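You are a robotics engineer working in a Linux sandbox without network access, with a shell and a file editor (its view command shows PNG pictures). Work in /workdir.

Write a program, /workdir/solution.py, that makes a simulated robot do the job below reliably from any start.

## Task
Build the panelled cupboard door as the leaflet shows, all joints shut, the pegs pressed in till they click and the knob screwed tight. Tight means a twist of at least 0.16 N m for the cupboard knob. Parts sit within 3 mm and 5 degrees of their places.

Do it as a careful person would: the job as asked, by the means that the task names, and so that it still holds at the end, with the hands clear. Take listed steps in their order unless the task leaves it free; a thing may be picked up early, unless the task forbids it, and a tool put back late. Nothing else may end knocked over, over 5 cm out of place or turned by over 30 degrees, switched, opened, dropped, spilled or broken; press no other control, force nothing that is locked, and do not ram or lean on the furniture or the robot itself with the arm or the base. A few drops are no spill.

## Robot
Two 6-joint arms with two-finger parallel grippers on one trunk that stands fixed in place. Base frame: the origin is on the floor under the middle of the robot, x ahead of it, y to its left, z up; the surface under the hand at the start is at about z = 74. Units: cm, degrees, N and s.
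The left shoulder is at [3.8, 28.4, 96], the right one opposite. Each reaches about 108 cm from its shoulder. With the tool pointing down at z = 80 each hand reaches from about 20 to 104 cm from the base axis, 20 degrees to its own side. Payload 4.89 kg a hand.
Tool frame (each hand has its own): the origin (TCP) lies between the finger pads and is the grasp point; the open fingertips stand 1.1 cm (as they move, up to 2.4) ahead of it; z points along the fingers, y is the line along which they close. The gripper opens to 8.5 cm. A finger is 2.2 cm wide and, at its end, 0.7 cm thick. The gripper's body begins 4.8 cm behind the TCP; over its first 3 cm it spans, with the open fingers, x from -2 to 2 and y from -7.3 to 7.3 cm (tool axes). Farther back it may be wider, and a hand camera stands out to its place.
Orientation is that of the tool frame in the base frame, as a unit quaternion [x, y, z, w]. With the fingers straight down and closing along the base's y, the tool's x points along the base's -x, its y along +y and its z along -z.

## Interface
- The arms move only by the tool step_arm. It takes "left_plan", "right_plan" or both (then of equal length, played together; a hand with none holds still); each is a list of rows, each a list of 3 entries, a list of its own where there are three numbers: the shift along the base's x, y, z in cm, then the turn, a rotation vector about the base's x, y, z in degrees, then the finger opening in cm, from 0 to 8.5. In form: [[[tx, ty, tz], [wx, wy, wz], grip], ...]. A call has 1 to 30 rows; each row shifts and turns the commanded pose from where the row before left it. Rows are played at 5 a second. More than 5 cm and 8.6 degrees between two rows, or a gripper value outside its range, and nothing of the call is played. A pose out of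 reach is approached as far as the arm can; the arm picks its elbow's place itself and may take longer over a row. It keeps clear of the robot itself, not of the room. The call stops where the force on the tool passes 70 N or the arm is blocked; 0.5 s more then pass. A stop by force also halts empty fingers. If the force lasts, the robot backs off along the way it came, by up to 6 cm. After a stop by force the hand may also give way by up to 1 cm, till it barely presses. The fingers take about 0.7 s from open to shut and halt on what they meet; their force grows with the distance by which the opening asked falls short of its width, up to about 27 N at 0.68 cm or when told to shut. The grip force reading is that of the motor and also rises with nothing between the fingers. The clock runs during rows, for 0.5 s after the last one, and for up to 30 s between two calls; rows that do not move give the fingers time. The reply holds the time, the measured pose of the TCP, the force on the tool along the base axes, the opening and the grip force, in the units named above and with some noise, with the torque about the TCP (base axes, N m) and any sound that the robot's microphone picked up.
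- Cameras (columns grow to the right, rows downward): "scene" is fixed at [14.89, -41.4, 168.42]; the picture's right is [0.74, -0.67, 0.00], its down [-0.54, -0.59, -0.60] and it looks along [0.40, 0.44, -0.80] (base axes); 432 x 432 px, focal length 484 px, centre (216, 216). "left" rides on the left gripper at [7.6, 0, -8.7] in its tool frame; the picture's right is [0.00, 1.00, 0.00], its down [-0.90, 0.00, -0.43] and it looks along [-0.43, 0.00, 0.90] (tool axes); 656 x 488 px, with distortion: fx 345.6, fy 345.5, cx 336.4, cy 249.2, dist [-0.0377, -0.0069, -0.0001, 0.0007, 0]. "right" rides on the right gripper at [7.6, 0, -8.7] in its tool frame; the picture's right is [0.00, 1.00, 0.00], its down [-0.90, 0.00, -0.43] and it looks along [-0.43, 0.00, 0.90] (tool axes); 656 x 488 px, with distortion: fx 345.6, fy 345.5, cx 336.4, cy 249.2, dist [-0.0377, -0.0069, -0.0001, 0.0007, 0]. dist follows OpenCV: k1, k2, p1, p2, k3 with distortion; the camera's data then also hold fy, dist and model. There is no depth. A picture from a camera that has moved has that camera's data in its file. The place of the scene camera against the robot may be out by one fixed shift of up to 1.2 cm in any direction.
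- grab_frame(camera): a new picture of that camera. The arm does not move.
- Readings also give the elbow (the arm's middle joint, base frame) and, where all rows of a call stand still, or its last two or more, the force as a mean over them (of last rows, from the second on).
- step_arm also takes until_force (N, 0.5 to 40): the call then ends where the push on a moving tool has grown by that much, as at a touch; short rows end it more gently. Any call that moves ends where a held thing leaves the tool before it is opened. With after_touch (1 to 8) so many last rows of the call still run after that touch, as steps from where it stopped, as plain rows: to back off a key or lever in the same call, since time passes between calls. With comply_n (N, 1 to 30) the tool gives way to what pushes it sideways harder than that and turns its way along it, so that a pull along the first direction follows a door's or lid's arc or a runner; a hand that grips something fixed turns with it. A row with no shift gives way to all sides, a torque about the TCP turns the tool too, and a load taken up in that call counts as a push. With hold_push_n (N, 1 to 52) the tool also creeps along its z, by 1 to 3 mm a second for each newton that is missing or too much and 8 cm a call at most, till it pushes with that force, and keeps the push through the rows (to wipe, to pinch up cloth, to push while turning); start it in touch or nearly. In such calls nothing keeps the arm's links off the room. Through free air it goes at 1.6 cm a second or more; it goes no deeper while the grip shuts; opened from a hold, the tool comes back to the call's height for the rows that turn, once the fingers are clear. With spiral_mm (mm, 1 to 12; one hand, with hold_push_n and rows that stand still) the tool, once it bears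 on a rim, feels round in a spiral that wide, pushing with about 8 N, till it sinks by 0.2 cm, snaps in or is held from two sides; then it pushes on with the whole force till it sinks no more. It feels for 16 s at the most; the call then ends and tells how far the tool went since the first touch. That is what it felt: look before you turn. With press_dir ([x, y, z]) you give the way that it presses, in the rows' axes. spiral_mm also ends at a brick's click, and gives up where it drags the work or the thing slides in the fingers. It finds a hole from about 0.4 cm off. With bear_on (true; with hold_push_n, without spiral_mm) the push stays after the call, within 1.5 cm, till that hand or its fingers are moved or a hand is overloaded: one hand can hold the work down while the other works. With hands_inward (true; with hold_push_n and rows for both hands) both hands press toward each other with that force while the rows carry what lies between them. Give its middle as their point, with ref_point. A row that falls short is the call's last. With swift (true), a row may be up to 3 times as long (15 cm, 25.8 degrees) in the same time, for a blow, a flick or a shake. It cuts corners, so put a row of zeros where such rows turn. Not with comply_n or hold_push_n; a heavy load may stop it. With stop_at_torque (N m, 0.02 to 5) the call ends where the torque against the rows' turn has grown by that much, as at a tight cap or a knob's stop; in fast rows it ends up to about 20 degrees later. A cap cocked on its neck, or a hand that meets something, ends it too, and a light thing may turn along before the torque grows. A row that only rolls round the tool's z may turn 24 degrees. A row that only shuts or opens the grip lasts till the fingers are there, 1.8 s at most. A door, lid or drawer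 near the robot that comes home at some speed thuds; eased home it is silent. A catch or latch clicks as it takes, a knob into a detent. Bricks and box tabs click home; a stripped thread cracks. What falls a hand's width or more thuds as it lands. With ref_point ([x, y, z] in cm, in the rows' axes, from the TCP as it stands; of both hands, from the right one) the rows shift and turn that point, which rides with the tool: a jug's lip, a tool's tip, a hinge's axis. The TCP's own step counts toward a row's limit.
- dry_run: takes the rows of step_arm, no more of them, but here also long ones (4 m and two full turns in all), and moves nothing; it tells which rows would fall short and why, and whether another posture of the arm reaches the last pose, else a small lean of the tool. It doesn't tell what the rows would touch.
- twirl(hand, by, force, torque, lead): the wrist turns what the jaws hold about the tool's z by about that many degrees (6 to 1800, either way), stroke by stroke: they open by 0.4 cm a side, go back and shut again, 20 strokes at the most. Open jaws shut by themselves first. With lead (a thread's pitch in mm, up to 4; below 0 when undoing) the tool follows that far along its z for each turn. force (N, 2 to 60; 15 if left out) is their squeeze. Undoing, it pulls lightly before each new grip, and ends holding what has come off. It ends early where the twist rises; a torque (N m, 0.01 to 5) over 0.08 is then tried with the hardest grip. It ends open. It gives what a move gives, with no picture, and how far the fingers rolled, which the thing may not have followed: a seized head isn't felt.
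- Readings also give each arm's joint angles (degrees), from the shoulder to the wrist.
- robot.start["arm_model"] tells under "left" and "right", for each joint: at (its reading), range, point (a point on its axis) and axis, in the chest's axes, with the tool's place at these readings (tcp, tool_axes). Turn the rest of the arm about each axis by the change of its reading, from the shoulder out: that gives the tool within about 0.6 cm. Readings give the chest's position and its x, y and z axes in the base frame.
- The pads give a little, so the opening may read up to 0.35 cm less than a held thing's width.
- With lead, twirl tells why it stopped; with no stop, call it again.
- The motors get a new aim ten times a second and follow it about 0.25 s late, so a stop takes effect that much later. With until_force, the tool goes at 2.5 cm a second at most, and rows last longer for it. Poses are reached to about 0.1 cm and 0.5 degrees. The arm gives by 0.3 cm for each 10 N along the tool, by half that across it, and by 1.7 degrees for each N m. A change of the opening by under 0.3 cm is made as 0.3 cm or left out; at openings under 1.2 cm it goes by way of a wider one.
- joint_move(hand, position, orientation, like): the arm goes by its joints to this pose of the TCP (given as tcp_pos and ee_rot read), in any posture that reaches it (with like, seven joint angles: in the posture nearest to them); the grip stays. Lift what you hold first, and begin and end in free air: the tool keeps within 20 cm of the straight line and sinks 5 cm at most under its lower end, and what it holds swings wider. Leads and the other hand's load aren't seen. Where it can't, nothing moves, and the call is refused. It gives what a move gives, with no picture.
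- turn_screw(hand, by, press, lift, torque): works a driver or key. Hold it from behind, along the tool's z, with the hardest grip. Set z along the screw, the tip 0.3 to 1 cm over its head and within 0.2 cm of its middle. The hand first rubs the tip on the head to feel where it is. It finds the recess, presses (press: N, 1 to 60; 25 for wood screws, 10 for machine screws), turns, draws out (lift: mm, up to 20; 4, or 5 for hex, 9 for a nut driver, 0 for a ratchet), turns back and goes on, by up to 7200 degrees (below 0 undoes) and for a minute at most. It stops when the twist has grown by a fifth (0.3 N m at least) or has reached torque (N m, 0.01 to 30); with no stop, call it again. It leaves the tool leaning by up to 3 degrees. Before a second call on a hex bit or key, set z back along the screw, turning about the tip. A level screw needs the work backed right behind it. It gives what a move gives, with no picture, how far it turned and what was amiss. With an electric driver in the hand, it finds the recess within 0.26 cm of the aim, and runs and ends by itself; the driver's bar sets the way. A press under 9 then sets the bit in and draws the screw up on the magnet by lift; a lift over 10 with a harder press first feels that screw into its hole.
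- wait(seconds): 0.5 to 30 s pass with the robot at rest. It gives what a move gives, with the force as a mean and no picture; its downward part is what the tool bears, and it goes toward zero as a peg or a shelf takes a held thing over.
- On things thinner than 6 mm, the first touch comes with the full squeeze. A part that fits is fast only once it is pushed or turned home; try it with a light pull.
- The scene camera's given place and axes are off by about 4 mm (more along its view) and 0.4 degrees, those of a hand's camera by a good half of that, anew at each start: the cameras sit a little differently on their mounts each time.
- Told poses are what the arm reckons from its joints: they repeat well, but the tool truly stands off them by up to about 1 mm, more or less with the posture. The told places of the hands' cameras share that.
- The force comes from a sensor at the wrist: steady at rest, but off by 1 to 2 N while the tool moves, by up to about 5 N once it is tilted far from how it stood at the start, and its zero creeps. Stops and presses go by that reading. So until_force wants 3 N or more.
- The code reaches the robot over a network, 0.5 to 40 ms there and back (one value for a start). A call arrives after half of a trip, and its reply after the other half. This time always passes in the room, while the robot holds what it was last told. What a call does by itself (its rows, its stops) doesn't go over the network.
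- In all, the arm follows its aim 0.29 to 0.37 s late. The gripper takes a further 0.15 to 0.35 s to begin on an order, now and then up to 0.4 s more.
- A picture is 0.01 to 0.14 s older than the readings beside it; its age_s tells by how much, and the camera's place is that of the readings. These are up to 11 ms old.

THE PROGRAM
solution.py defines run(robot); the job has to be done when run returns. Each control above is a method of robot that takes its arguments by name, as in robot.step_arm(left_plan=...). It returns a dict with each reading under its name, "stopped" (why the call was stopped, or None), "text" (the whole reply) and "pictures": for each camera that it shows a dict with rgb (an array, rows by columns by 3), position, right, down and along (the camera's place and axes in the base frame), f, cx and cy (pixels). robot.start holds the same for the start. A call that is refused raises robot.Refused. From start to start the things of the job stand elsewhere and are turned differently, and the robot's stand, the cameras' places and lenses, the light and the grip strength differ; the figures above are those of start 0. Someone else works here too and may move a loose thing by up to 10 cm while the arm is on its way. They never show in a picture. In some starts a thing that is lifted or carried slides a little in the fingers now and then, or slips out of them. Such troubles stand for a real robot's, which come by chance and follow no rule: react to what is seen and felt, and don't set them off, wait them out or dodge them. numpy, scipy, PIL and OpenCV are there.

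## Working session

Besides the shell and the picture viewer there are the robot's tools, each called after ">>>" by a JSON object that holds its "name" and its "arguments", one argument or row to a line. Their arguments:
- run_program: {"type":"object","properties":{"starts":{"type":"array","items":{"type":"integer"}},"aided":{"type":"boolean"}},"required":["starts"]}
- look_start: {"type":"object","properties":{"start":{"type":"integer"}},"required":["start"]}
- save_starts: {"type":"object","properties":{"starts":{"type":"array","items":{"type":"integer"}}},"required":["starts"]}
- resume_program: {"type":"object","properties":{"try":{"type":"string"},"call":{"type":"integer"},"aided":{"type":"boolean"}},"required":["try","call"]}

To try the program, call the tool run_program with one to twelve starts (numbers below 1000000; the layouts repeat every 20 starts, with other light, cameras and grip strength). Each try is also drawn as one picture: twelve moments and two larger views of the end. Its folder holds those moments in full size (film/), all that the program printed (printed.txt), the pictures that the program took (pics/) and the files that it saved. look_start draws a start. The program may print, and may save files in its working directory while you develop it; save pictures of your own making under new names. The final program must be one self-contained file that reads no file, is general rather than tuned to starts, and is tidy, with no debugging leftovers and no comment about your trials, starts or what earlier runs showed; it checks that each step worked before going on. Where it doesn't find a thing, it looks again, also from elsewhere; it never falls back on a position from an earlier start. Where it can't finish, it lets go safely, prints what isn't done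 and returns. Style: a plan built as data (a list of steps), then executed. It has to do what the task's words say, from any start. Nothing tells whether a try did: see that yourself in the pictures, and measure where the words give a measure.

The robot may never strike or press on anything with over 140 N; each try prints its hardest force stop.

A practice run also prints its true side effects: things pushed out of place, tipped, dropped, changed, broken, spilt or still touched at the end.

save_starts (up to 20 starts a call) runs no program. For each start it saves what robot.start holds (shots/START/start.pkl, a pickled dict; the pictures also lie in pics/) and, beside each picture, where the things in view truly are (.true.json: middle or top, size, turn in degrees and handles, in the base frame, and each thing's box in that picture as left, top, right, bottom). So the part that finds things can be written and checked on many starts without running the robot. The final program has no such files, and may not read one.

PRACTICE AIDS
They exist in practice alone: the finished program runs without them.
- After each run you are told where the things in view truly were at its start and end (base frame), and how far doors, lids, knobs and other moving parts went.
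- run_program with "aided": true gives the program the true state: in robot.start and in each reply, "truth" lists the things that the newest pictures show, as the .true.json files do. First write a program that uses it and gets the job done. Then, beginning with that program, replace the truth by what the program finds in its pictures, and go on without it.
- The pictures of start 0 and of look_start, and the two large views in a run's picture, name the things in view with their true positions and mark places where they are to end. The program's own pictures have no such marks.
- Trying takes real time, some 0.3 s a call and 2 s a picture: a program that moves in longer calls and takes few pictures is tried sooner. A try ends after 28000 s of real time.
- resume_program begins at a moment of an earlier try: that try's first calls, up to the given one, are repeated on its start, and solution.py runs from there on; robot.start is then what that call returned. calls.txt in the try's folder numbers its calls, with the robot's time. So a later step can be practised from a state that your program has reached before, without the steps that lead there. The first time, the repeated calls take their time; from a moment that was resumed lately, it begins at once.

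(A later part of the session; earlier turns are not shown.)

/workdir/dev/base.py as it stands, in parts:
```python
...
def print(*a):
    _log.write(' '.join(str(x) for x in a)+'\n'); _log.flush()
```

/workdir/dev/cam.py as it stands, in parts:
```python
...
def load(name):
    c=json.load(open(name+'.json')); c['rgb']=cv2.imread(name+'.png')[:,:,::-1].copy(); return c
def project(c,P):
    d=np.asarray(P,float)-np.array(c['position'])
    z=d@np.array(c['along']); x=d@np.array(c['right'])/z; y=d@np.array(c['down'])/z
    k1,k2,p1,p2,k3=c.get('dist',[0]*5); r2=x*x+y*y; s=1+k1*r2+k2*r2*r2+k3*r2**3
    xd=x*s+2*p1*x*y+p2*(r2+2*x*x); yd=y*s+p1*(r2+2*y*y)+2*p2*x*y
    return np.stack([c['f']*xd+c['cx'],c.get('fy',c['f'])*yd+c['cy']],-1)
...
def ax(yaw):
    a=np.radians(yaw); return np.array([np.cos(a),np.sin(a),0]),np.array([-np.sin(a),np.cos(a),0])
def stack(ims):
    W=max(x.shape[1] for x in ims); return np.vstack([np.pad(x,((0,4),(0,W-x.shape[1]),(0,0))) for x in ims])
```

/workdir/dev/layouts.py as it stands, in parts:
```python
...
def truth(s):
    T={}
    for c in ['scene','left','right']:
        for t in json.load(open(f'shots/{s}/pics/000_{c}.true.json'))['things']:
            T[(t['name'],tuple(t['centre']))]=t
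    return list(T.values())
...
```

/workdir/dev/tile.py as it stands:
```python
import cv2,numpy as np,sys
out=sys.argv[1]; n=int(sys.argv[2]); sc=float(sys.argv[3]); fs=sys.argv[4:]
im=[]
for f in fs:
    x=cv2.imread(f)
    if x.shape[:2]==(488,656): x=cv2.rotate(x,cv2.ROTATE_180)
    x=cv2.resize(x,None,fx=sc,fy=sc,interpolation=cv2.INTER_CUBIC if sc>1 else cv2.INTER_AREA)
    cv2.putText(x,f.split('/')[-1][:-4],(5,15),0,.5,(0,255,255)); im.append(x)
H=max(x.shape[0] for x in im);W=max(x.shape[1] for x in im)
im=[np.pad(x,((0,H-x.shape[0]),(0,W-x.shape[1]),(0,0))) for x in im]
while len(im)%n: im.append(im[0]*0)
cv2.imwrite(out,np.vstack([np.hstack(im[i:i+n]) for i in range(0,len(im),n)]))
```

View /workdir/view/a.png

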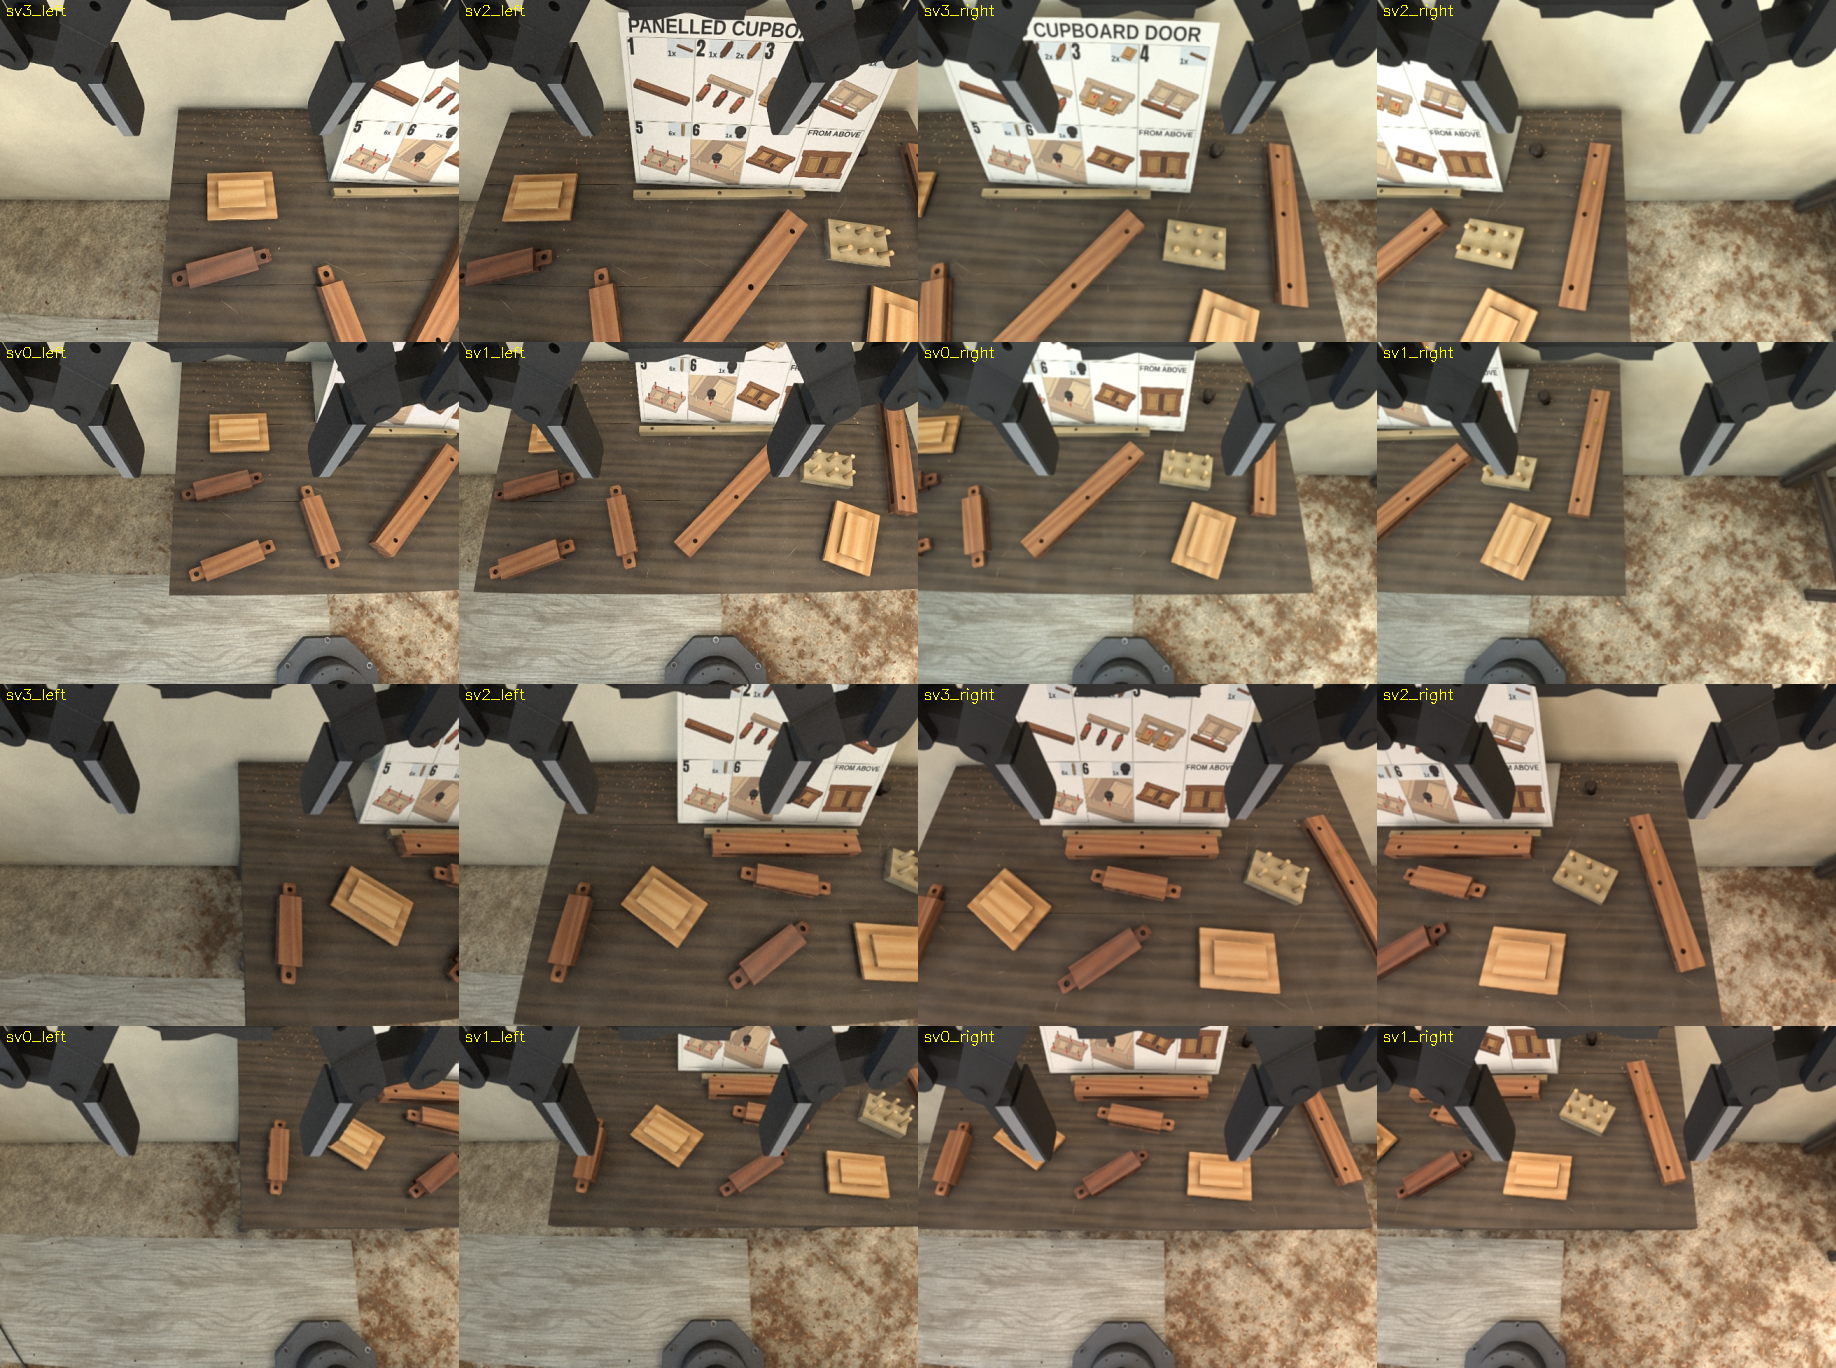

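```bash
cd /workdir && python3 dev/tile.py view/a.png 4 0.7 data/3/cal0_left.png data/3/cal2_left.png data/3/cal4_right.png data/3/cal7_right.png data/3/stile_left.png data/3/block_right.png data/3/knob_right.png data/8/knob_right.png data/11/stile_left.png data/11/block_right.png data/11/knob_right.png data/13/knob_right.png; python3 - <<'E'
import sys; sys.path.insert(0,'dev')
from cam import *
import glob
for s in range(20):
    out=[]
    for h in ('left','right'):
        v=[]
        for f in sorted(glob.glob(f'data/{s}/sv*_{h}.png'))+sorted(glob.glob(f'data/{s}/cal[0257]_{h}.png')):
            c=load(f[:-4]); v.append(int(np.median(c['rgb'][400:440,20:80,1])))
        out.append(v)
    c=load(f'data/{s}/sv0_left'); d=load(f'data/{s}/sv0_right')
    print(s,out,c['f'],c['cx'],c['cy'],c['dist'][:2],d['f'],c['rgb'].shape)
E
```

```text
0 [[47, 53, 45, 46, 34, 26, 22, 38], [57, 58, 56, 45, 39, 40, 38, 54]] 345.6 336.4 249.2 [-0.0377, -0.0069] 345.6 (488, 656, 3)
1 [[38, 50, 38, 39, 36, 36, 31, 33], [42, 39, 41, 36, 39, 28, 27, 34]] 345.6 336.4 249.2 [-0.0377, -0.0069] 345.6 (488, 656, 3)
2 [[41, 52, 41, 42, 33, 28, 32, 33], [44, 45, 39, 38, 42, 29, 28, 36]] 345.6 336.4 249.2 [-0.0377, -0.0069] 345.6 (488, 656, 3)
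3 [[42, 51, 41, 39, 31, 26, 28, 35], [75, 81, 74, 65, 58, 46, 59, 59]] 345.6 336.4 249.2 [-0.0377, -0.0069] 345.6 (488, 656, 3)
4 [[44, 53, 48, 43, 35, 38, 36, 34], [171, 175, 185, 170, 152, 45, 39, 68]] 345.6 336.4 249.2 [-0.0377, -0.0069] 345.6 (488, 656, 3)
5 [[39, 49, 36, 34, 32, 25, 25, 36], [35, 43, 36, 30, 35, 28, 28, 29]] 345.6 336.4 249.2 [-0.0377, -0.0069] 345.6 (488, 656, 3)
6 [[37, 35, 35, 30, 29, 30, 22, 27], [42, 46, 37, 36, 39, 29, 33, 36]] 345.6 336.4 249.2 [-0.0377, -0.0069] 345.6 (488, 656, 3)
7 [[31, 37, 34, 28, 24, 25, 20, 32], [34, 38, 34, 26, 25, 20, 22, 28]] 345.6 336.4 249.2 [-0.0377, -0.0069] 345.6 (488, 656, 3)
8 [[52, 62, 50, 45, 38, 32, 31, 41], [46, 55, 45, 34, 31, 30, 25, 30]] 345.6 336.4 249.2 [-0.0377, -0.0069] 345.6 (488, 656, 3)
9 [[33, 36, 35, 31, 25, 20, 25, 33], [39, 40, 32, 32, 35, 25, 19, 31]] 345.6 336.4 249.2 [-0.0377, -0.0069] 345.6 (488, 656, 3)
10 [[39, 41, 38, 35, 29, 26, 33, 31], [46, 48, 51, 40, 41, 28, 32, 38]] 345.6 336.4 249.2 [-0.0377, -0.0069] 345.6 (488, 656, 3)
11 [[48, 52, 51, 47, 39, 31, 39, 43], [40, 50, 39, 35, 37, 30, 26, 29]] 345.6 336.4 249.2 [-0.0377, -0.0069] 345.6 (488, 656, 3)
12 [[29, 33, 29, 30, 28, 25, 24, 31], [32, 38, 32, 30, 36, 28, 26, 34]] 345.6 336.4 249.2 [-0.0377, -0.0069] 345.6 (488, 656, 3)
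13 [[48, 51, 40, 40, 34, 24, 26, 34], [49, 60, 49, 43, 29, 32, 33, 34]] 345.6 336.4 249.2 [-0.0377, -0.0069] 345.6 (488, 656, 3)
14 [[42, 50, 44, 41, 32, 28, 25, 38], [52, 50, 50, 47, 34, 30, 30, 37]] 345.6 336.4 249.2 [-0.0377, -0.0069] 345.6 (488, 656, 3)
15 [[43, 49, 47, 43, 36, 30, 37, 40], [44, 50, 42, 39, 35, 32, 34, 36]] 345.6 336.4 249.2 [-0.0377, -0.0069] 345.6 (488, 656, 3)
16 [[71, 65, 121, 130, 36, 95, 69, 67], [48, 56, 49, 42, 35, 32, 38, 41]] 345.6 336.4 249.2 [-0.0377, -0.0069] 345.6 (488, 656, 3)
17 [[57, 62, 57, 52, 40, 44, 44, 47], [34, 41, 32, 32, 30, 23, 22, 31]] 345.6 336.4 249.2 [-0.0377, -0.0069] 345.6 (488, 656, 3)
18 [[50, 59, 49, 45, 42, 35, 28, 47], [47, 48, 42, 32, 29, 26, 25, 29]] 345.6 336.4 249.2 [-0.0377, -0.0069] 345.6 (488, 656, 3)
19 [[57, 62, 57, 46, 41, 35, 37, 48], [46, 56, 44, 37, 25, 26, 24, 39]] 345.6 336.4 249.2 [-0.0377, -0.0069] 345.6 (488, 656, 3)
```

View /workdir/view/a.png

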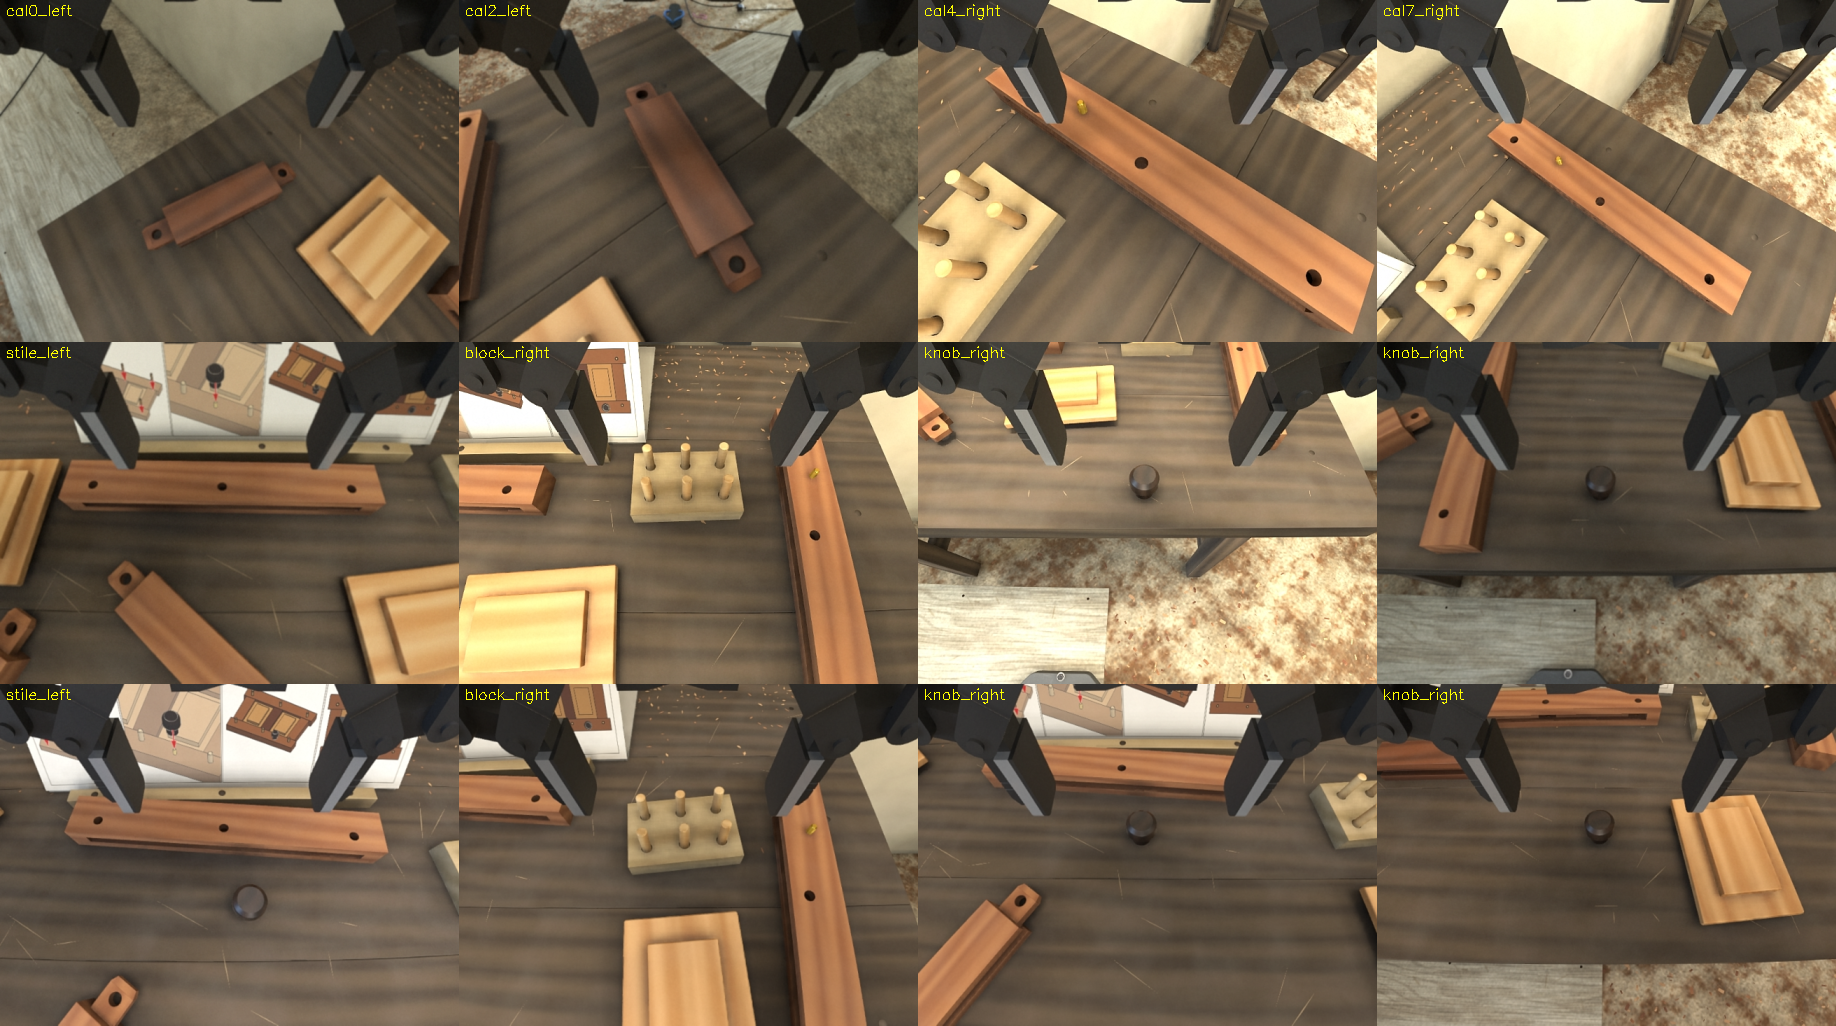

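```bash
cd /workdir && cat > dev/stats.py <<'E'
import sys; sys.path.insert(0,'dev')
from cam import *
from layouts import truth
import glob,collections
S=collections.defaultdict(list)
def samp(c,P):
    uv=project(c,P); ok=(uv[:,0]>2)&(uv[:,0]<653)&(uv[:,1]>2)&((uv[:,1]<280)|((abs(uv[:,0]-336)<90)&(uv[:,1]<440)))
    if ok.mean()<.5 and ok.sum()<200: return None
    u=uv[ok].round().astype(int); return np.median(c['rgb'][u[:,1],u[:,0]].astype(float),0)
for s in range(20):
    T=truth(s)
    for f in sorted(glob.glob(f'data/{s}/sv*.png')):
        c=load(f[:-4]); X,Y=np.meshgrid(np.arange(58,85,1.),np.arange(-38,40,1.)); tab=samp(c,np.stack([X.ravel(),Y.ravel(),X.ravel()*0+74],1))
        if tab is None: continue
        S['table'].append([np.log(tab.mean()),np.log(tab[0]/tab[1]),np.log(tab[1]/tab[2])])
        for t in T:
            hs={'hinge stile':(14,1.6,76.7),'knob stile':(14,1.6,76.7),'end rail':(1.4,5,76.7),'dark middle rail':(1.4,5,76.7),'raised panel':(2.3,4,76.7),'joint peg block':(5,3,76),'cupboard knob':(.7,.7,77)}.get(t['name'])
            if not hs: continue
            ex,ey=ax(t['yaw']); a,b=np.meshgrid(np.linspace(-1,1,9),np.linspace(-1,1,9))
            P=np.array([*t['centre'][:2],hs[2]])+a.reshape(-1,1)*hs[0]*ex+b.reshape(-1,1)*hs[1]*ey
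            v=samp(c,P)
            if v is not None:
                d=np.log(v/tab); S[t['name']].append([d.mean(),d[0]-d[1],d[1]-d[2]])
for k,v in S.items():
    v=np.array(v); print(f'{k:18s}',len(v),*[np.percentile(v[:,i],[1,10,50,90,99]).round(2) for i in range(3)])
E
python3 dev/stats.py
```

```text
table              160 [4.1  4.18 4.33 4.49 4.81] [0.11 0.12 0.16 0.21 0.29] [0.11 0.16 0.22 0.27 0.31]
hinge stile        99 [0.28 0.34 0.4  0.45 0.51] [0.19 0.21 0.23 0.26 0.26] [0.15 0.17 0.19 0.2  0.22]
end rail           169 [-0.01  0.21  0.38  0.46  0.5 ] [0.17 0.21 0.24 0.26 0.28] [0.14 0.16 0.18 0.2  0.21]
dark middle rail   82 [-0.09  0.    0.17  0.3   0.34] [0.17 0.19 0.23 0.27 0.29] [-0.    0.02  0.07  0.12  0.14]
raised panel       165 [0.38 0.57 0.71 0.79 0.87] [-0.16  0.08  0.11  0.13  0.15] [0.15 0.17 0.22 0.26 0.28]
joint peg block    83 [0.46 0.52 0.6  0.66 0.67] [-0.04 -0.02 -0.    0.01  0.02] [0.09 0.1  0.12 0.14 0.15]
knob stile         69 [0.25 0.29 0.37 0.46 0.51] [0.21 0.22 0.23 0.26 0.26] [0.16 0.17 0.2  0.22 0.23]
cupboard knob      81 [-0.41 -0.3  -0.07  0.21  0.42] [-0.09 -0.08 -0.05 -0.01  0.01] [-0.16 -0.14 -0.1  -0.05 -0.  ]
```

```bash
cd /workdir && python3 - <<'E'
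import sys; sys.path.insert(0,'dev')
from cam import *
import glob,re
print([f.split('/',1)[1] for f in sorted(glob.glob('runs/00[4-9]_start0/*.png')+glob.glob('runs/01[0-3]_start0/*.png'))])
E
sed -n 1,12p runs/009_start0/calls.txt | cut -c1-250; python3 - <<'E'
import pickle
d=pickle.load(open('/workdir/shots/0/start.pkl','rb'))
print(d.keys()); print(d['arm_model']['left'])
print(d['text'][:1500] if 'text' in d else '')
E
```

```text
['004_start0/film.png', '004_start0/knob.png', '004_start0/kstile_A.png', '004_start0/kstile_B.png', '004_start0/kstile_top.png', '004_start0/mid_sideA.png', '004_start0/panel_side.png', '004_start0/panel_top.png', '004_start0/pegs_side.png', '004_start0/pegs_top.png', '004_start0/rail_end.png', '004_start0/rail_sideA.png', '004_start0/rail_sideB.png', '004_start0/rail_top.png', '004_start0/stile_A.png', '004_start0/stile_A2.png', '004_start0/stile_top.png', '005_start0/film.png', '005_start0/sv0_left.png', '005_start0/sv0_right.png', '005_start0/sv1_left.png', '005_start0/sv1_right.png', '005_start0/sv2_left.png', '005_start0/sv2_right.png', '005_start0/sv3_left.png', '005_start0/sv3_right.png', '006_start0/film.png', '006_start0/held_rail.png', '006_start0/held_stile.png', '006_start0/rail_before.png', '006_start0/rail_in.png', '007_start0/film.png', '007_start0/frame.png', '007_start0/held_panel.png', '007_start0/kstile_before.png', '007_start0/panel_down.png', '007_start0/panel_in.png', '008_start0/film.png', '009_start0/film.png', '009_start0/frame.png', '009_start0/panel_down.png', '009_start0/panel_in.png', '010_start0/film.png', '010_start0/knob_held.png', '010_start0/knob_hover.png', '010_start0/knob_over.png', '010_start0/peg_grip.png', '010_start0/peg_held.png', '010_start0/peg_hover.png', '010_start0/peg_in.png', '010_start0/peg_over.png',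 '011_start0/film.png', '011_start0/knob_held.png', '011_start0/knob_high.png', '011_start0/knob_hover.png', '011_start0/knob_on.png', '011_start0/knob_over.png', '012_start0/film.png', '012_start0/knob_tight.png', '013_start0/film.png', '013_start0/knob_tight.png']
1 1.5 s step_arm
2 3.0 s step_arm
3 5.0 s step_arm
4 6.5 s step_arm
5 6.5 s grab_frame
6 8.2 s step_arm
7 10.3 s step_arm
8 11.6 s step_arm
9 13.4 s step_arm
10 14.5 s step_arm
11 15.4 s step_arm
12 17.0 s step_arm
dict_keys(['stopped', 'text', 'clock', 'left_tcp_pos', 'left_ee_rot', 'left_contact_force', 'left_moment', 'left_opening', 'left_grasp_force', 'left_joint angles', 'left_elbow', 'right_tcp_pos', 'right_ee_rot', 'right_contact_force', 'right_moment', 'right_opening', 'right_grasp_force', 'right_joint angles', 'right_elbow', 'chest position', 'chest axes', 'pictures', 'arm_model'])
{'at': [9.12, 19.27, 0.0, 85.43, 104.71, 90.0, 9.13], 'range': [[-170.0, 170.0], [-95.0, 112.0], [0.0, 0.0], [2.0, 164.0], [-66.0, 273.0], [-170.0, 170.0], [-175.0, 175.0]], 'point': [[6.0, 42.0, 0.0], [3.81, 28.37, 0.0], [3.81, 28.37, 0.0], [19.74, 39.09, 40.12], [57.17, 33.08, 30.18], [55.16, 20.54, 30.18], [65.04, 18.95, 20.18]], 'axis': [[0.0, 0.0, -1.0], [0.1585, 0.9874, 0.0], [0.0, 0.0, 0.0], [0.1585, 0.9874, 0.0], [-0.1585, -0.9874, 0.0], [0.9874, -0.1585, 0.0002], [-0.0002, 0.0, 1.0]], 'slides': [False, False, False, False, False, False, False], 'tcp': [65.04, 18.95, 5.97], 'tool_axes': [[-1.0, -0.0002, -0.0002], [-0.0002, 1.0, 0.0], [0.0002, 0.0, -1.0]]}
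clock: 0.0
left_tcp_pos: [65.05, 18.98, 101.97]
left_ee_rot: [0.0, 1.0, 0.0, 0.0]
left_contact_force: [0.0, 0.0, 0.0]
left_moment: [0.0, 0.0, 0.0]
left_opening: 8.52
left_grasp_force: 0.0
left_joint angles: [9.1, 19.3, 0.0, 85.4, 104.7, 90.0, 9.1]
left_elbow: [19.7, 39.1, 136.11]
right_tcp_pos: [61.17, -31.15, 103.23]
right_ee_rot: [0.0, 1.0, 0.0, 0.0]
right_contact_force: [0.0, 0.0, 0.0]
right_moment: [0.0, 0.0, 0.0]
right_opening: 8.52
right_grasp_force: 0.1
right_joint angles: [-2.7, 9.3, 0.0, 96.3, 105.6, 90.0, -2.7]
right_elbow: [12.9, -41.59, 137.91]
chest position: [0.01, 0.01, 95.99]
chest axes: [[1.0, 0.0004, 0.0], [-0.0004, 1.0, 0.0], [0.0, 0.0, 1.0]]
```

```bash
cd /workdir && python3 dev/tile.py view/a.png 4 0.7 runs/006_start0/held_stile.png runs/006_start0/held_rail.png runs/006_start0/rail_in.png runs/007_start0/held_panel.png runs/009_start0/panel_in.png runs/007_start0/kstile_before.png runs/009_start0/frame.png runs/010_start0/peg_hover.png runs/010_start0/peg_held.png runs/010_start0/peg_in.png runs/011_start0/knob_held.png runs/011_start0/knob_high.png runs/011_start0/knob_hover.png runs/011_start0/knob_on.png runs/013_start0/knob_tight.png runs/004_start0/knob.png
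```

```text
(no output)
```

View /workdir/view/a.png

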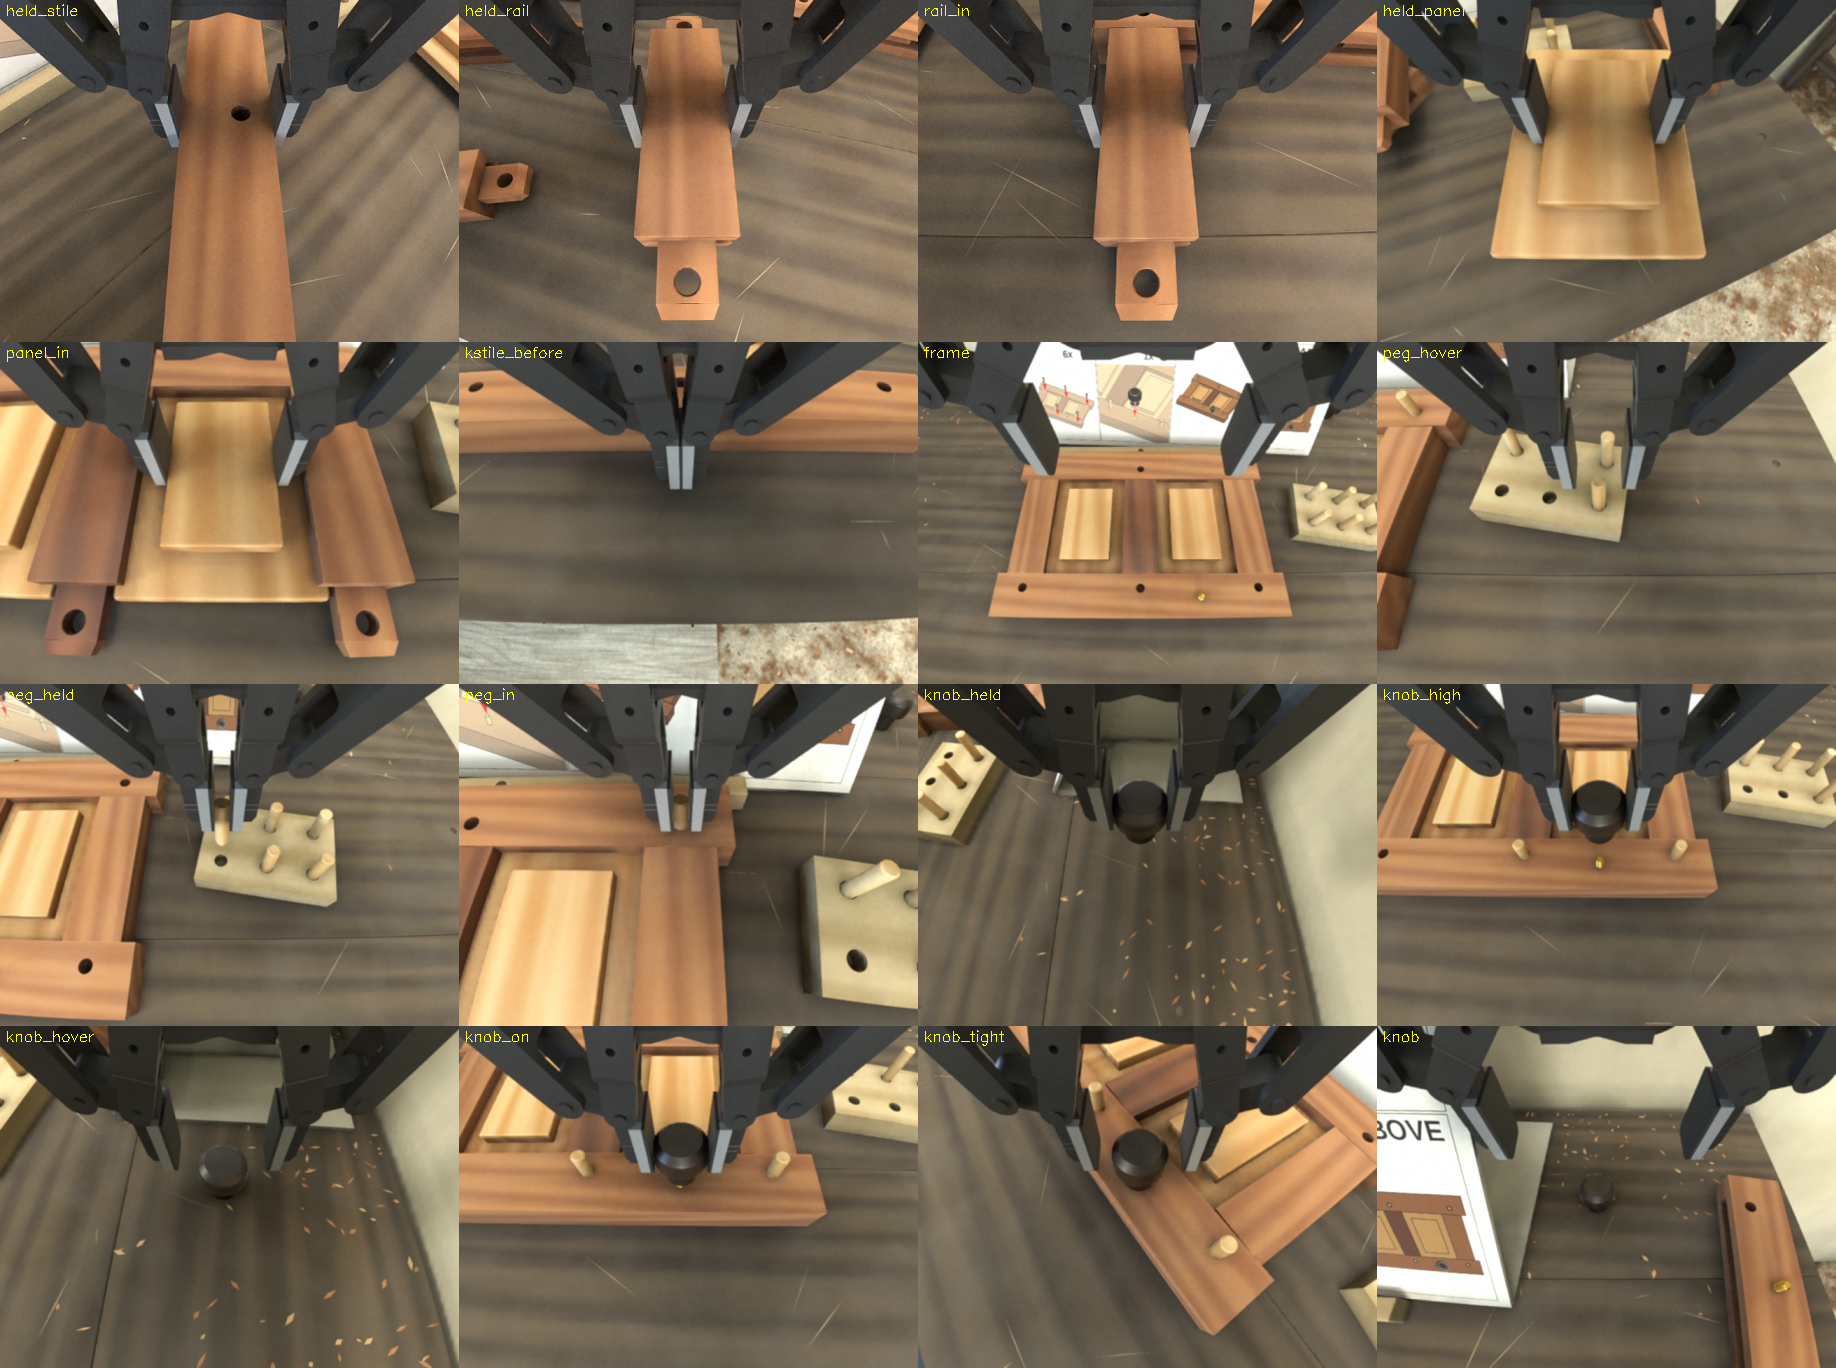

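```bash
mkdir -p /workdir/src && cd /workdir && cat > src/10_model.py <<'E'
"""Builds the panelled cupboard door against the batten on the table.

Units are cm, degrees and N, in the base frame. A flat pose is (x, y, yaw). Every part has its long side
along its own x and its groove, if it has just one, on its own +y side.
"""
import itertools
from dataclasses import dataclass, field

import cv2
import numpy as np
from scipy.optimize import least_squares
from scipy.spatial.transform import Rotation

TABLE = 74.0
THICK = 2.7
SIDE = {'left': 1, 'right': -1}


@dataclass(frozen=True)
class Kind:
    """Concentric boxes (half length, half width, bottom, top), round holes (x, y, z, radius) and the
    colour against the table's (log brightness, log red/green, log green/blue)."""
    boxes: tuple
    holes: tuple = ()
    colour: tuple = (0, 0, 0)

    @property
    def half(self):
        return np.max(self.boxes, 0)[:2]


STILE = Kind(((15.5, 2.2, 0, THICK),), tuple((x, .7, THICK, .46) for x in (-12.5, 0, 12.5)), (.4, .23, .19))
RAIL = Kind(((6, 2, 0, THICK), (8.8, 1.2, .92, 1.78)), tuple((x, 0, 1.78, .515) for x in (-7.5, 7.5)), (.38, .24, .18))
DARK_RAIL = Kind(RAIL.boxes, RAIL.holes, (.15, .23, .07))
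PANEL = Kind(((4.5, 2.75, 0, THICK), (6.7, 4.85, .95, 1.75)), (), (.7, .11, .22))
BLOCK = Kind(((5.4, 3.6, 0, 2),), (), (.6, 0, .12))
BATTEN = Kind(((17, .8, 0, 1.8),), tuple((x, 0, 1.8, .35) for x in (-14, 0, 14)), (.45, 0, .15))
KNOB = Kind(((1.5, 1.5, 0, 3.2),), (), (-.2, -.05, -.1))


class Trouble(Exception):
    """A step did not work; the text says what was seen or felt."""


# ---------------------------------------------------------------- plane geometry

def wrap(angle, period=360):
    return (angle + period / 2) % period - period / 2


def turn(yaw):
    c, s = np.cos(np.radians(yaw)), np.sin(np.radians(yaw))
    return np.array([[c, -s, 0], [s, c, 0], [0, 0, 1]])


def to_world(pose, points):
    """Points given against a flat pose on the table, in the base frame."""
    return np.asarray(points, float) @ turn(pose[2]).T + (pose[0], pose[1], TABLE)


def to_local(pose, points):
    return (np.asarray(points, float) - (pose[0], pose[1], TABLE)) @ turn(pose[2])


def compose(pose, offset):
    return np.append(to_world(pose, (offset[0], offset[1], 0))[:2], wrap(pose[2] + offset[2]))


def relative(pose, other):
    return np.append(to_local(pose, (other[0], other[1], 0))[:2], wrap(other[2] - pose[2]))


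def corners(xs, ys, zs):
    return np.array(list(itertools.product(xs, ys, zs)), float)


def fingertip(opening):
    """How far the fingertips stand ahead of the TCP."""
    return 2.4 - .956 * (5.69 - np.sqrt(5.715 ** 2 - (opening / 2 - .52) ** 2))
E
cat > src/20_view.py <<'E'


# ---------------------------------------------------------------- pictures

class View:
    """A hand camera's picture, with the pixels that the gripper hides marked."""

    def __init__(self, picture, opening, mount):
        self.rgb = picture['rgb'].astype(np.float32)
        self.told = np.array(picture['position']), np.array([picture[k] for k in ('right', 'down', 'along')])
        self.focal = np.array([picture['f'], picture.get('fy', picture['f'])])
        self.centre = np.array([picture['cx'], picture['cy']])
        self.dist = picture.get('dist', (0,) * 5)
        self.set_mount(mount)
        self.open_pixels = self.gripper_mask(opening)
        self.red = cv2.GaussianBlur(self.rgb[..., 0] - .4 * self.rgb[..., 2], (0, 0), .8)
        self.tint = None

    def set_mount(self, mount):
        """Corrects the told place by a shift and a rotation vector in the camera's own axes."""
        position, axes = self.told
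        self.position = position + mount[:3] @ axes
        self.axes = Rotation.from_rotvec(mount[3:], degrees=True).as_matrix().T @ axes

    def lens(self, rays):
        x, y = np.moveaxis(rays[..., :2] / np.maximum(rays[..., 2:], 1e-3), -1, 0)
        k1, k2, p1, p2, k3 = self.dist
        r2 = np.minimum(x * x + y * y, 2)
        scale = 1 + r2 * (k1 + r2 * (k2 + r2 * k3))
        bent = np.stack([x * scale + 2 * p1 * x * y + p2 * (r2 + 2 * x * x),
                         y * scale + 2 * p2 * x * y + p1 * (r2 + 2 * y * y)], -1)
        return np.clip(bent * self.focal + self.centre, -5000, 5000)

    def project(self, points):
        return self.lens((points - self.position) @ self.axes.T)

    def gripper_mask(self, opening):
        mask = np.full(self.rgb.shape[:2], 1, np.uint8)
        half, tip = opening / 2, fingertip(opening)
        finger = corners((-1.3, 1.3), (half - .15, half + 1.4), (tip - 4.5, tip + .2))
        links = np.vstack([corners((-2, 2), (half - .2, half + 2.6), (tip - 3.9,)), corners((-2, 2), (1.2, 8), (-6.2,))])
        palm = corners((-3, 3), (0, 5), (-7.5, -5))
        for body, side in itertools.product((finger, links, palm), (1, -1)):
            rays = (body * (1, side, 1) - (7.6, 0, -8.7)) @ np.array([[0, 1, 0], [-.903, 0, -.43], [-.43, 0, .903]]).T
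            cv2.fillConvexPoly(mask, cv2.convexHull(self.lens(rays).astype(np.int32)), 0)
        mask[:2] = mask[-2:] = mask[:, :2] = mask[:, -2:] = 0
        return mask

    def sample(self, image, points):
        """The image's values at points in the room, and whether the picture shows them."""
        uv = self.project(points).astype(np.float32)
        flat = uv.reshape(-1, uv.shape[-2], 2)
        values = cv2.remap(image, flat, None, cv2.INTER_LINEAR, borderMode=cv2.BORDER_REPLICATE)
        shown = cv2.remap(self.open_pixels, flat, None, cv2.INTER_NEAREST)
        return values.reshape(uv.shape[:-1] + image.shape[2:]), shown.reshape(uv.shape[:-1]) > 0

    def set_tint(self, bare_points):
        """Expresses the picture's colours against the table's, read at points that are mostly bare table."""
        log = np.log(cv2.GaussianBlur(self.rgb, (0, 0), 1) + 1)
        tint = np.dstack([log.mean(2), log[..., 0] - log[..., 1], log[..., 1] - log[..., 2]])
        values, shown = self.sample(tint, bare_points)
        self.tint = tint - np.median(values[shown] if shown.sum() > 20 else tint[self.open_pixels > 0], 0)
E
cat > build.sh <<'E'
#!/bin/bash
cd /workdir; cat src/[0-9]*.py > ${1:-dev/sol.py}
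E
chmod +x build.sh; ./build.sh; cat > dev/t_mask.py <<'E'
import sys; sys.path.insert(0,'dev')
from cam import load
from sol import *
out=[]
for f,g in [('runs/006_start0/held_stile',4.4),('runs/007_start0/held_panel',5.5),('runs/007_start0/kstile_before',0),('runs/009_start0/frame',8.5),('runs/010_start0/peg_hover',2.6),('runs/010_start0/peg_held',.9),('data/3/cal4_right',8.5),('data/4/sv0_right',8.5),('data/16/sv2_left',8.5)]:
    v=View(load(f),g,np.zeros(6)); im=(255*(v.rgb/255)**.6).astype(np.uint8)[:,:,::-1].copy()
    cv2.drawContours(im,cv2.findContours(v.open_pixels,cv2.RETR_LIST,cv2.CHAIN_APPROX_SIMPLE)[0],-1,(0,255,0),1)
    out.append(cv2.rotate(im,cv2.ROTATE_180)[:330])
cv2.imwrite('view/a.png',np.vstack([np.hstack(out[i:i+3]) for i in (0,3,6)]))
E
python3 dev/t_mask.py
```

```text
(no output)
```

View /workdir/view/a.png

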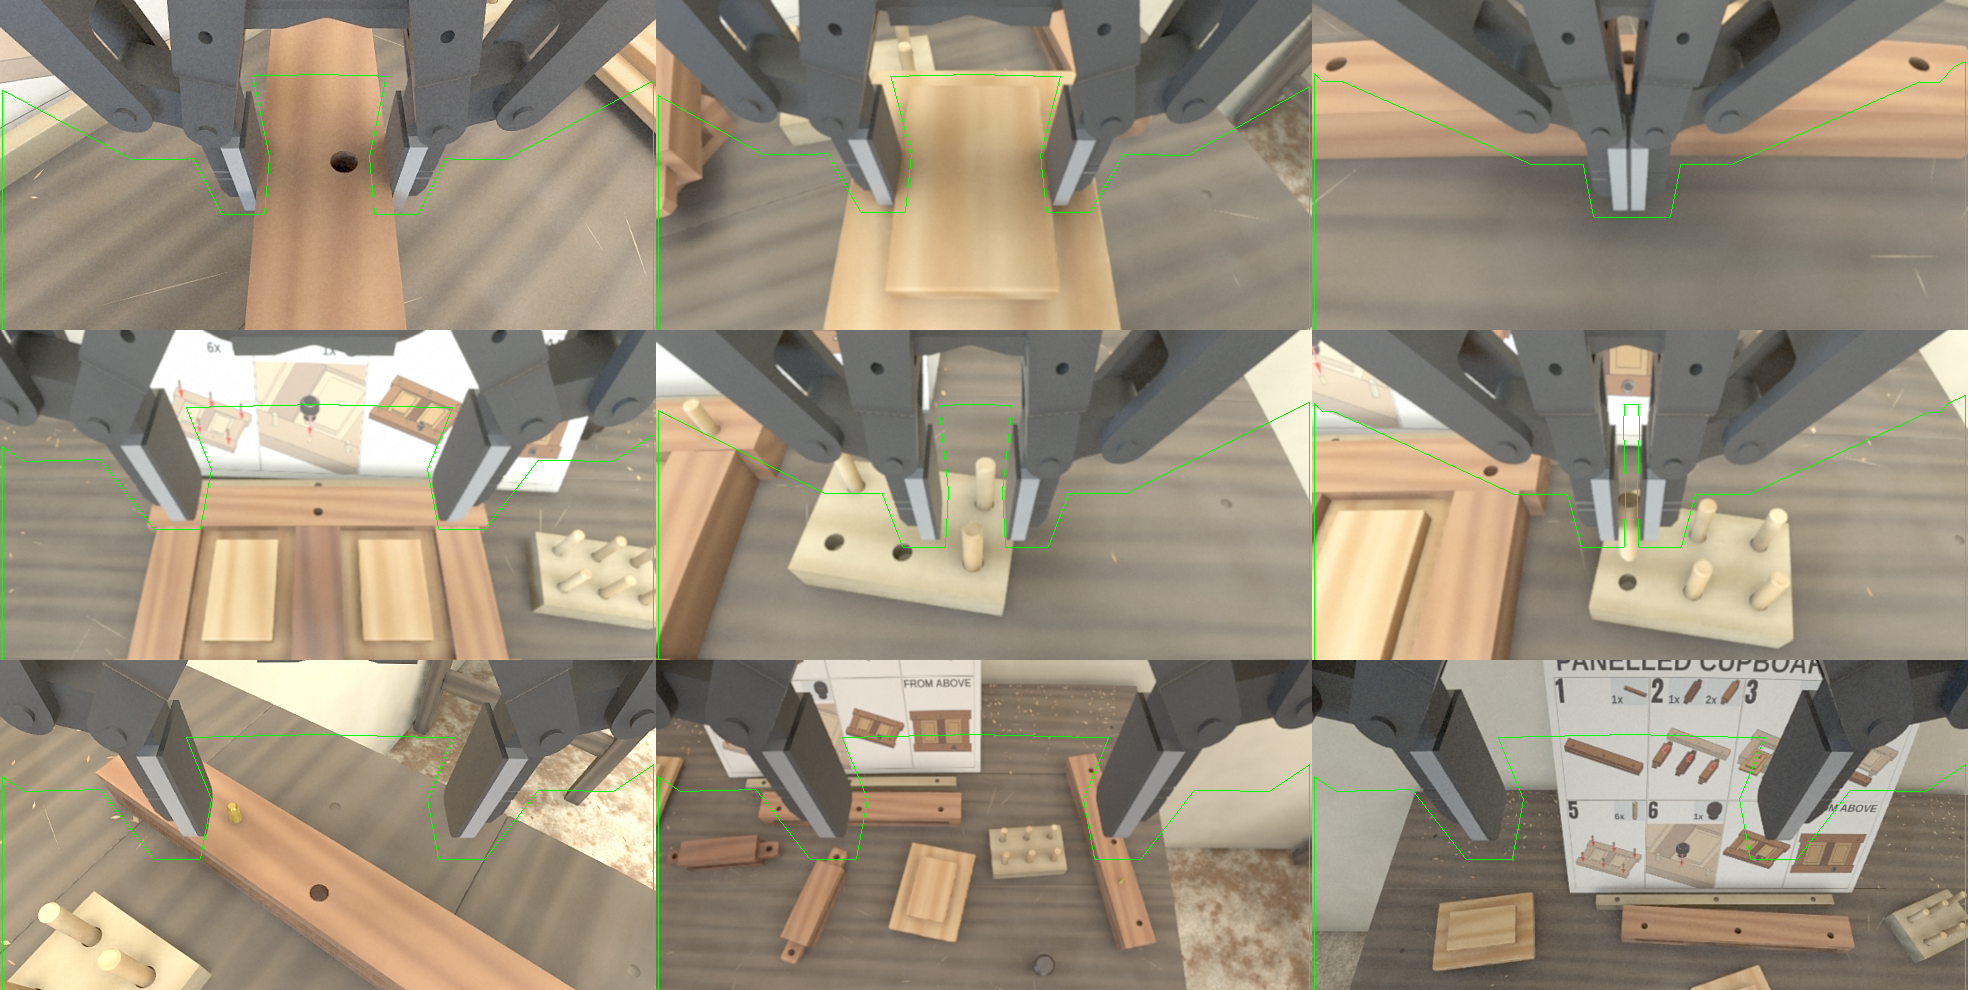

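```bash
cd /workdir && python3 - <<'E'
import re
s=open('src/20_view.py').read()
s=s.replace("""        self.open_pixels = self.gripper_mask(opening)""","""        self.open_pixels = self.gripper_mask(opening, mount)""")
s=s.replace("def gripper_mask(self, opening):","def gripper_mask(self, opening, mount):")
s=s.replace("palm = corners((-3, 3), (0, 5), (-7.5, -5))","palm = corners((-2, 2), (0, 5), (-7.5, -5.3))")
s=s.replace("""            rays = (body * (1, side, 1) - (7.6, 0, -8.7)) @ np.array([[0, 1, 0], [-.903, 0, -.43], [-.43, 0, .903]]).T
""","""            rays = (body * (1, side, 1) - CAMERA_AT) @ CAMERA_AXES.T - mount[:3]
""")
s=s.replace("class View:","""CAMERA_AT = np.array([7.6, 0, -8.7])
CAMERA_AXES = np.array([[0, 1, 0], [-.903, 0, -.43], [-.43, 0, .903]])


class View:""")
open('src/20_view.py','w').write(s)
E
./build.sh; cat > dev/common.py <<'E'
import sys,glob,json,time; sys.path.insert(0,'/workdir/dev')
from cam import load
from sol import *
from layouts import truth
def gridpts(xs,ys,z):
    X,Y=np.meshgrid(xs,ys,indexing='ij'); return np.dstack([X,Y,X*0+z])
def survey(s,mounts=None):
    V=[]
    for f in sorted(glob.glob(f'/workdir/data/{s}/sv*.png')):
        h=f[:-4].split('_')[-1]
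        v=View(load(f[:-4]),8.5,np.zeros(6) if mounts is None else mounts[h]); v.hand=h; v.set_tint(gridpts(np.arange(58,86),np.arange(-40,41),74)); V.append(v)
    return V
def mytruth(s):
    out=[]
    for t in truth(s):
        add={'hinge stile':180,'knob stile':180,'end rail':90,'dark middle rail':90,'raised panel':90}.get(t['name'],0)
        out.append((t['name'],np.array([*t['centre'][:2],wrap(t['yaw']+add)])))
    return out
E
cat > dev/t_map.py <<'E'
from common import *
out=[]
for s in map(int,sys.argv[2:]):
    V=survey(s); P=gridpts(np.arange(125,30,-.33),np.arange(72,-72,-.33),float(sys.argv[1]))
    A=[];
    for v in V:
        a,ok=v.sample(v.tint,P); a[~ok]=np.nan; A.append(a)
    import warnings; warnings.simplefilter('ignore')
    M=np.nan_to_num(np.nanmedian(A,0))
    l,a,b=M.transpose(2,0,1); g=l-(a-b)/3; rgb=np.exp(np.dstack([g-b*1.5,g,g+a*1.5]))*90
    out.append(np.clip(rgb,0,255).astype(np.uint8))
cv2.imwrite('view/a.png',np.vstack([np.hstack(out[i:i+4]) for i in range(0,len(out),4)]))
E
python3 dev/t_map.py 76.2 $(seq 0 19)
```

```text
(no output)
```

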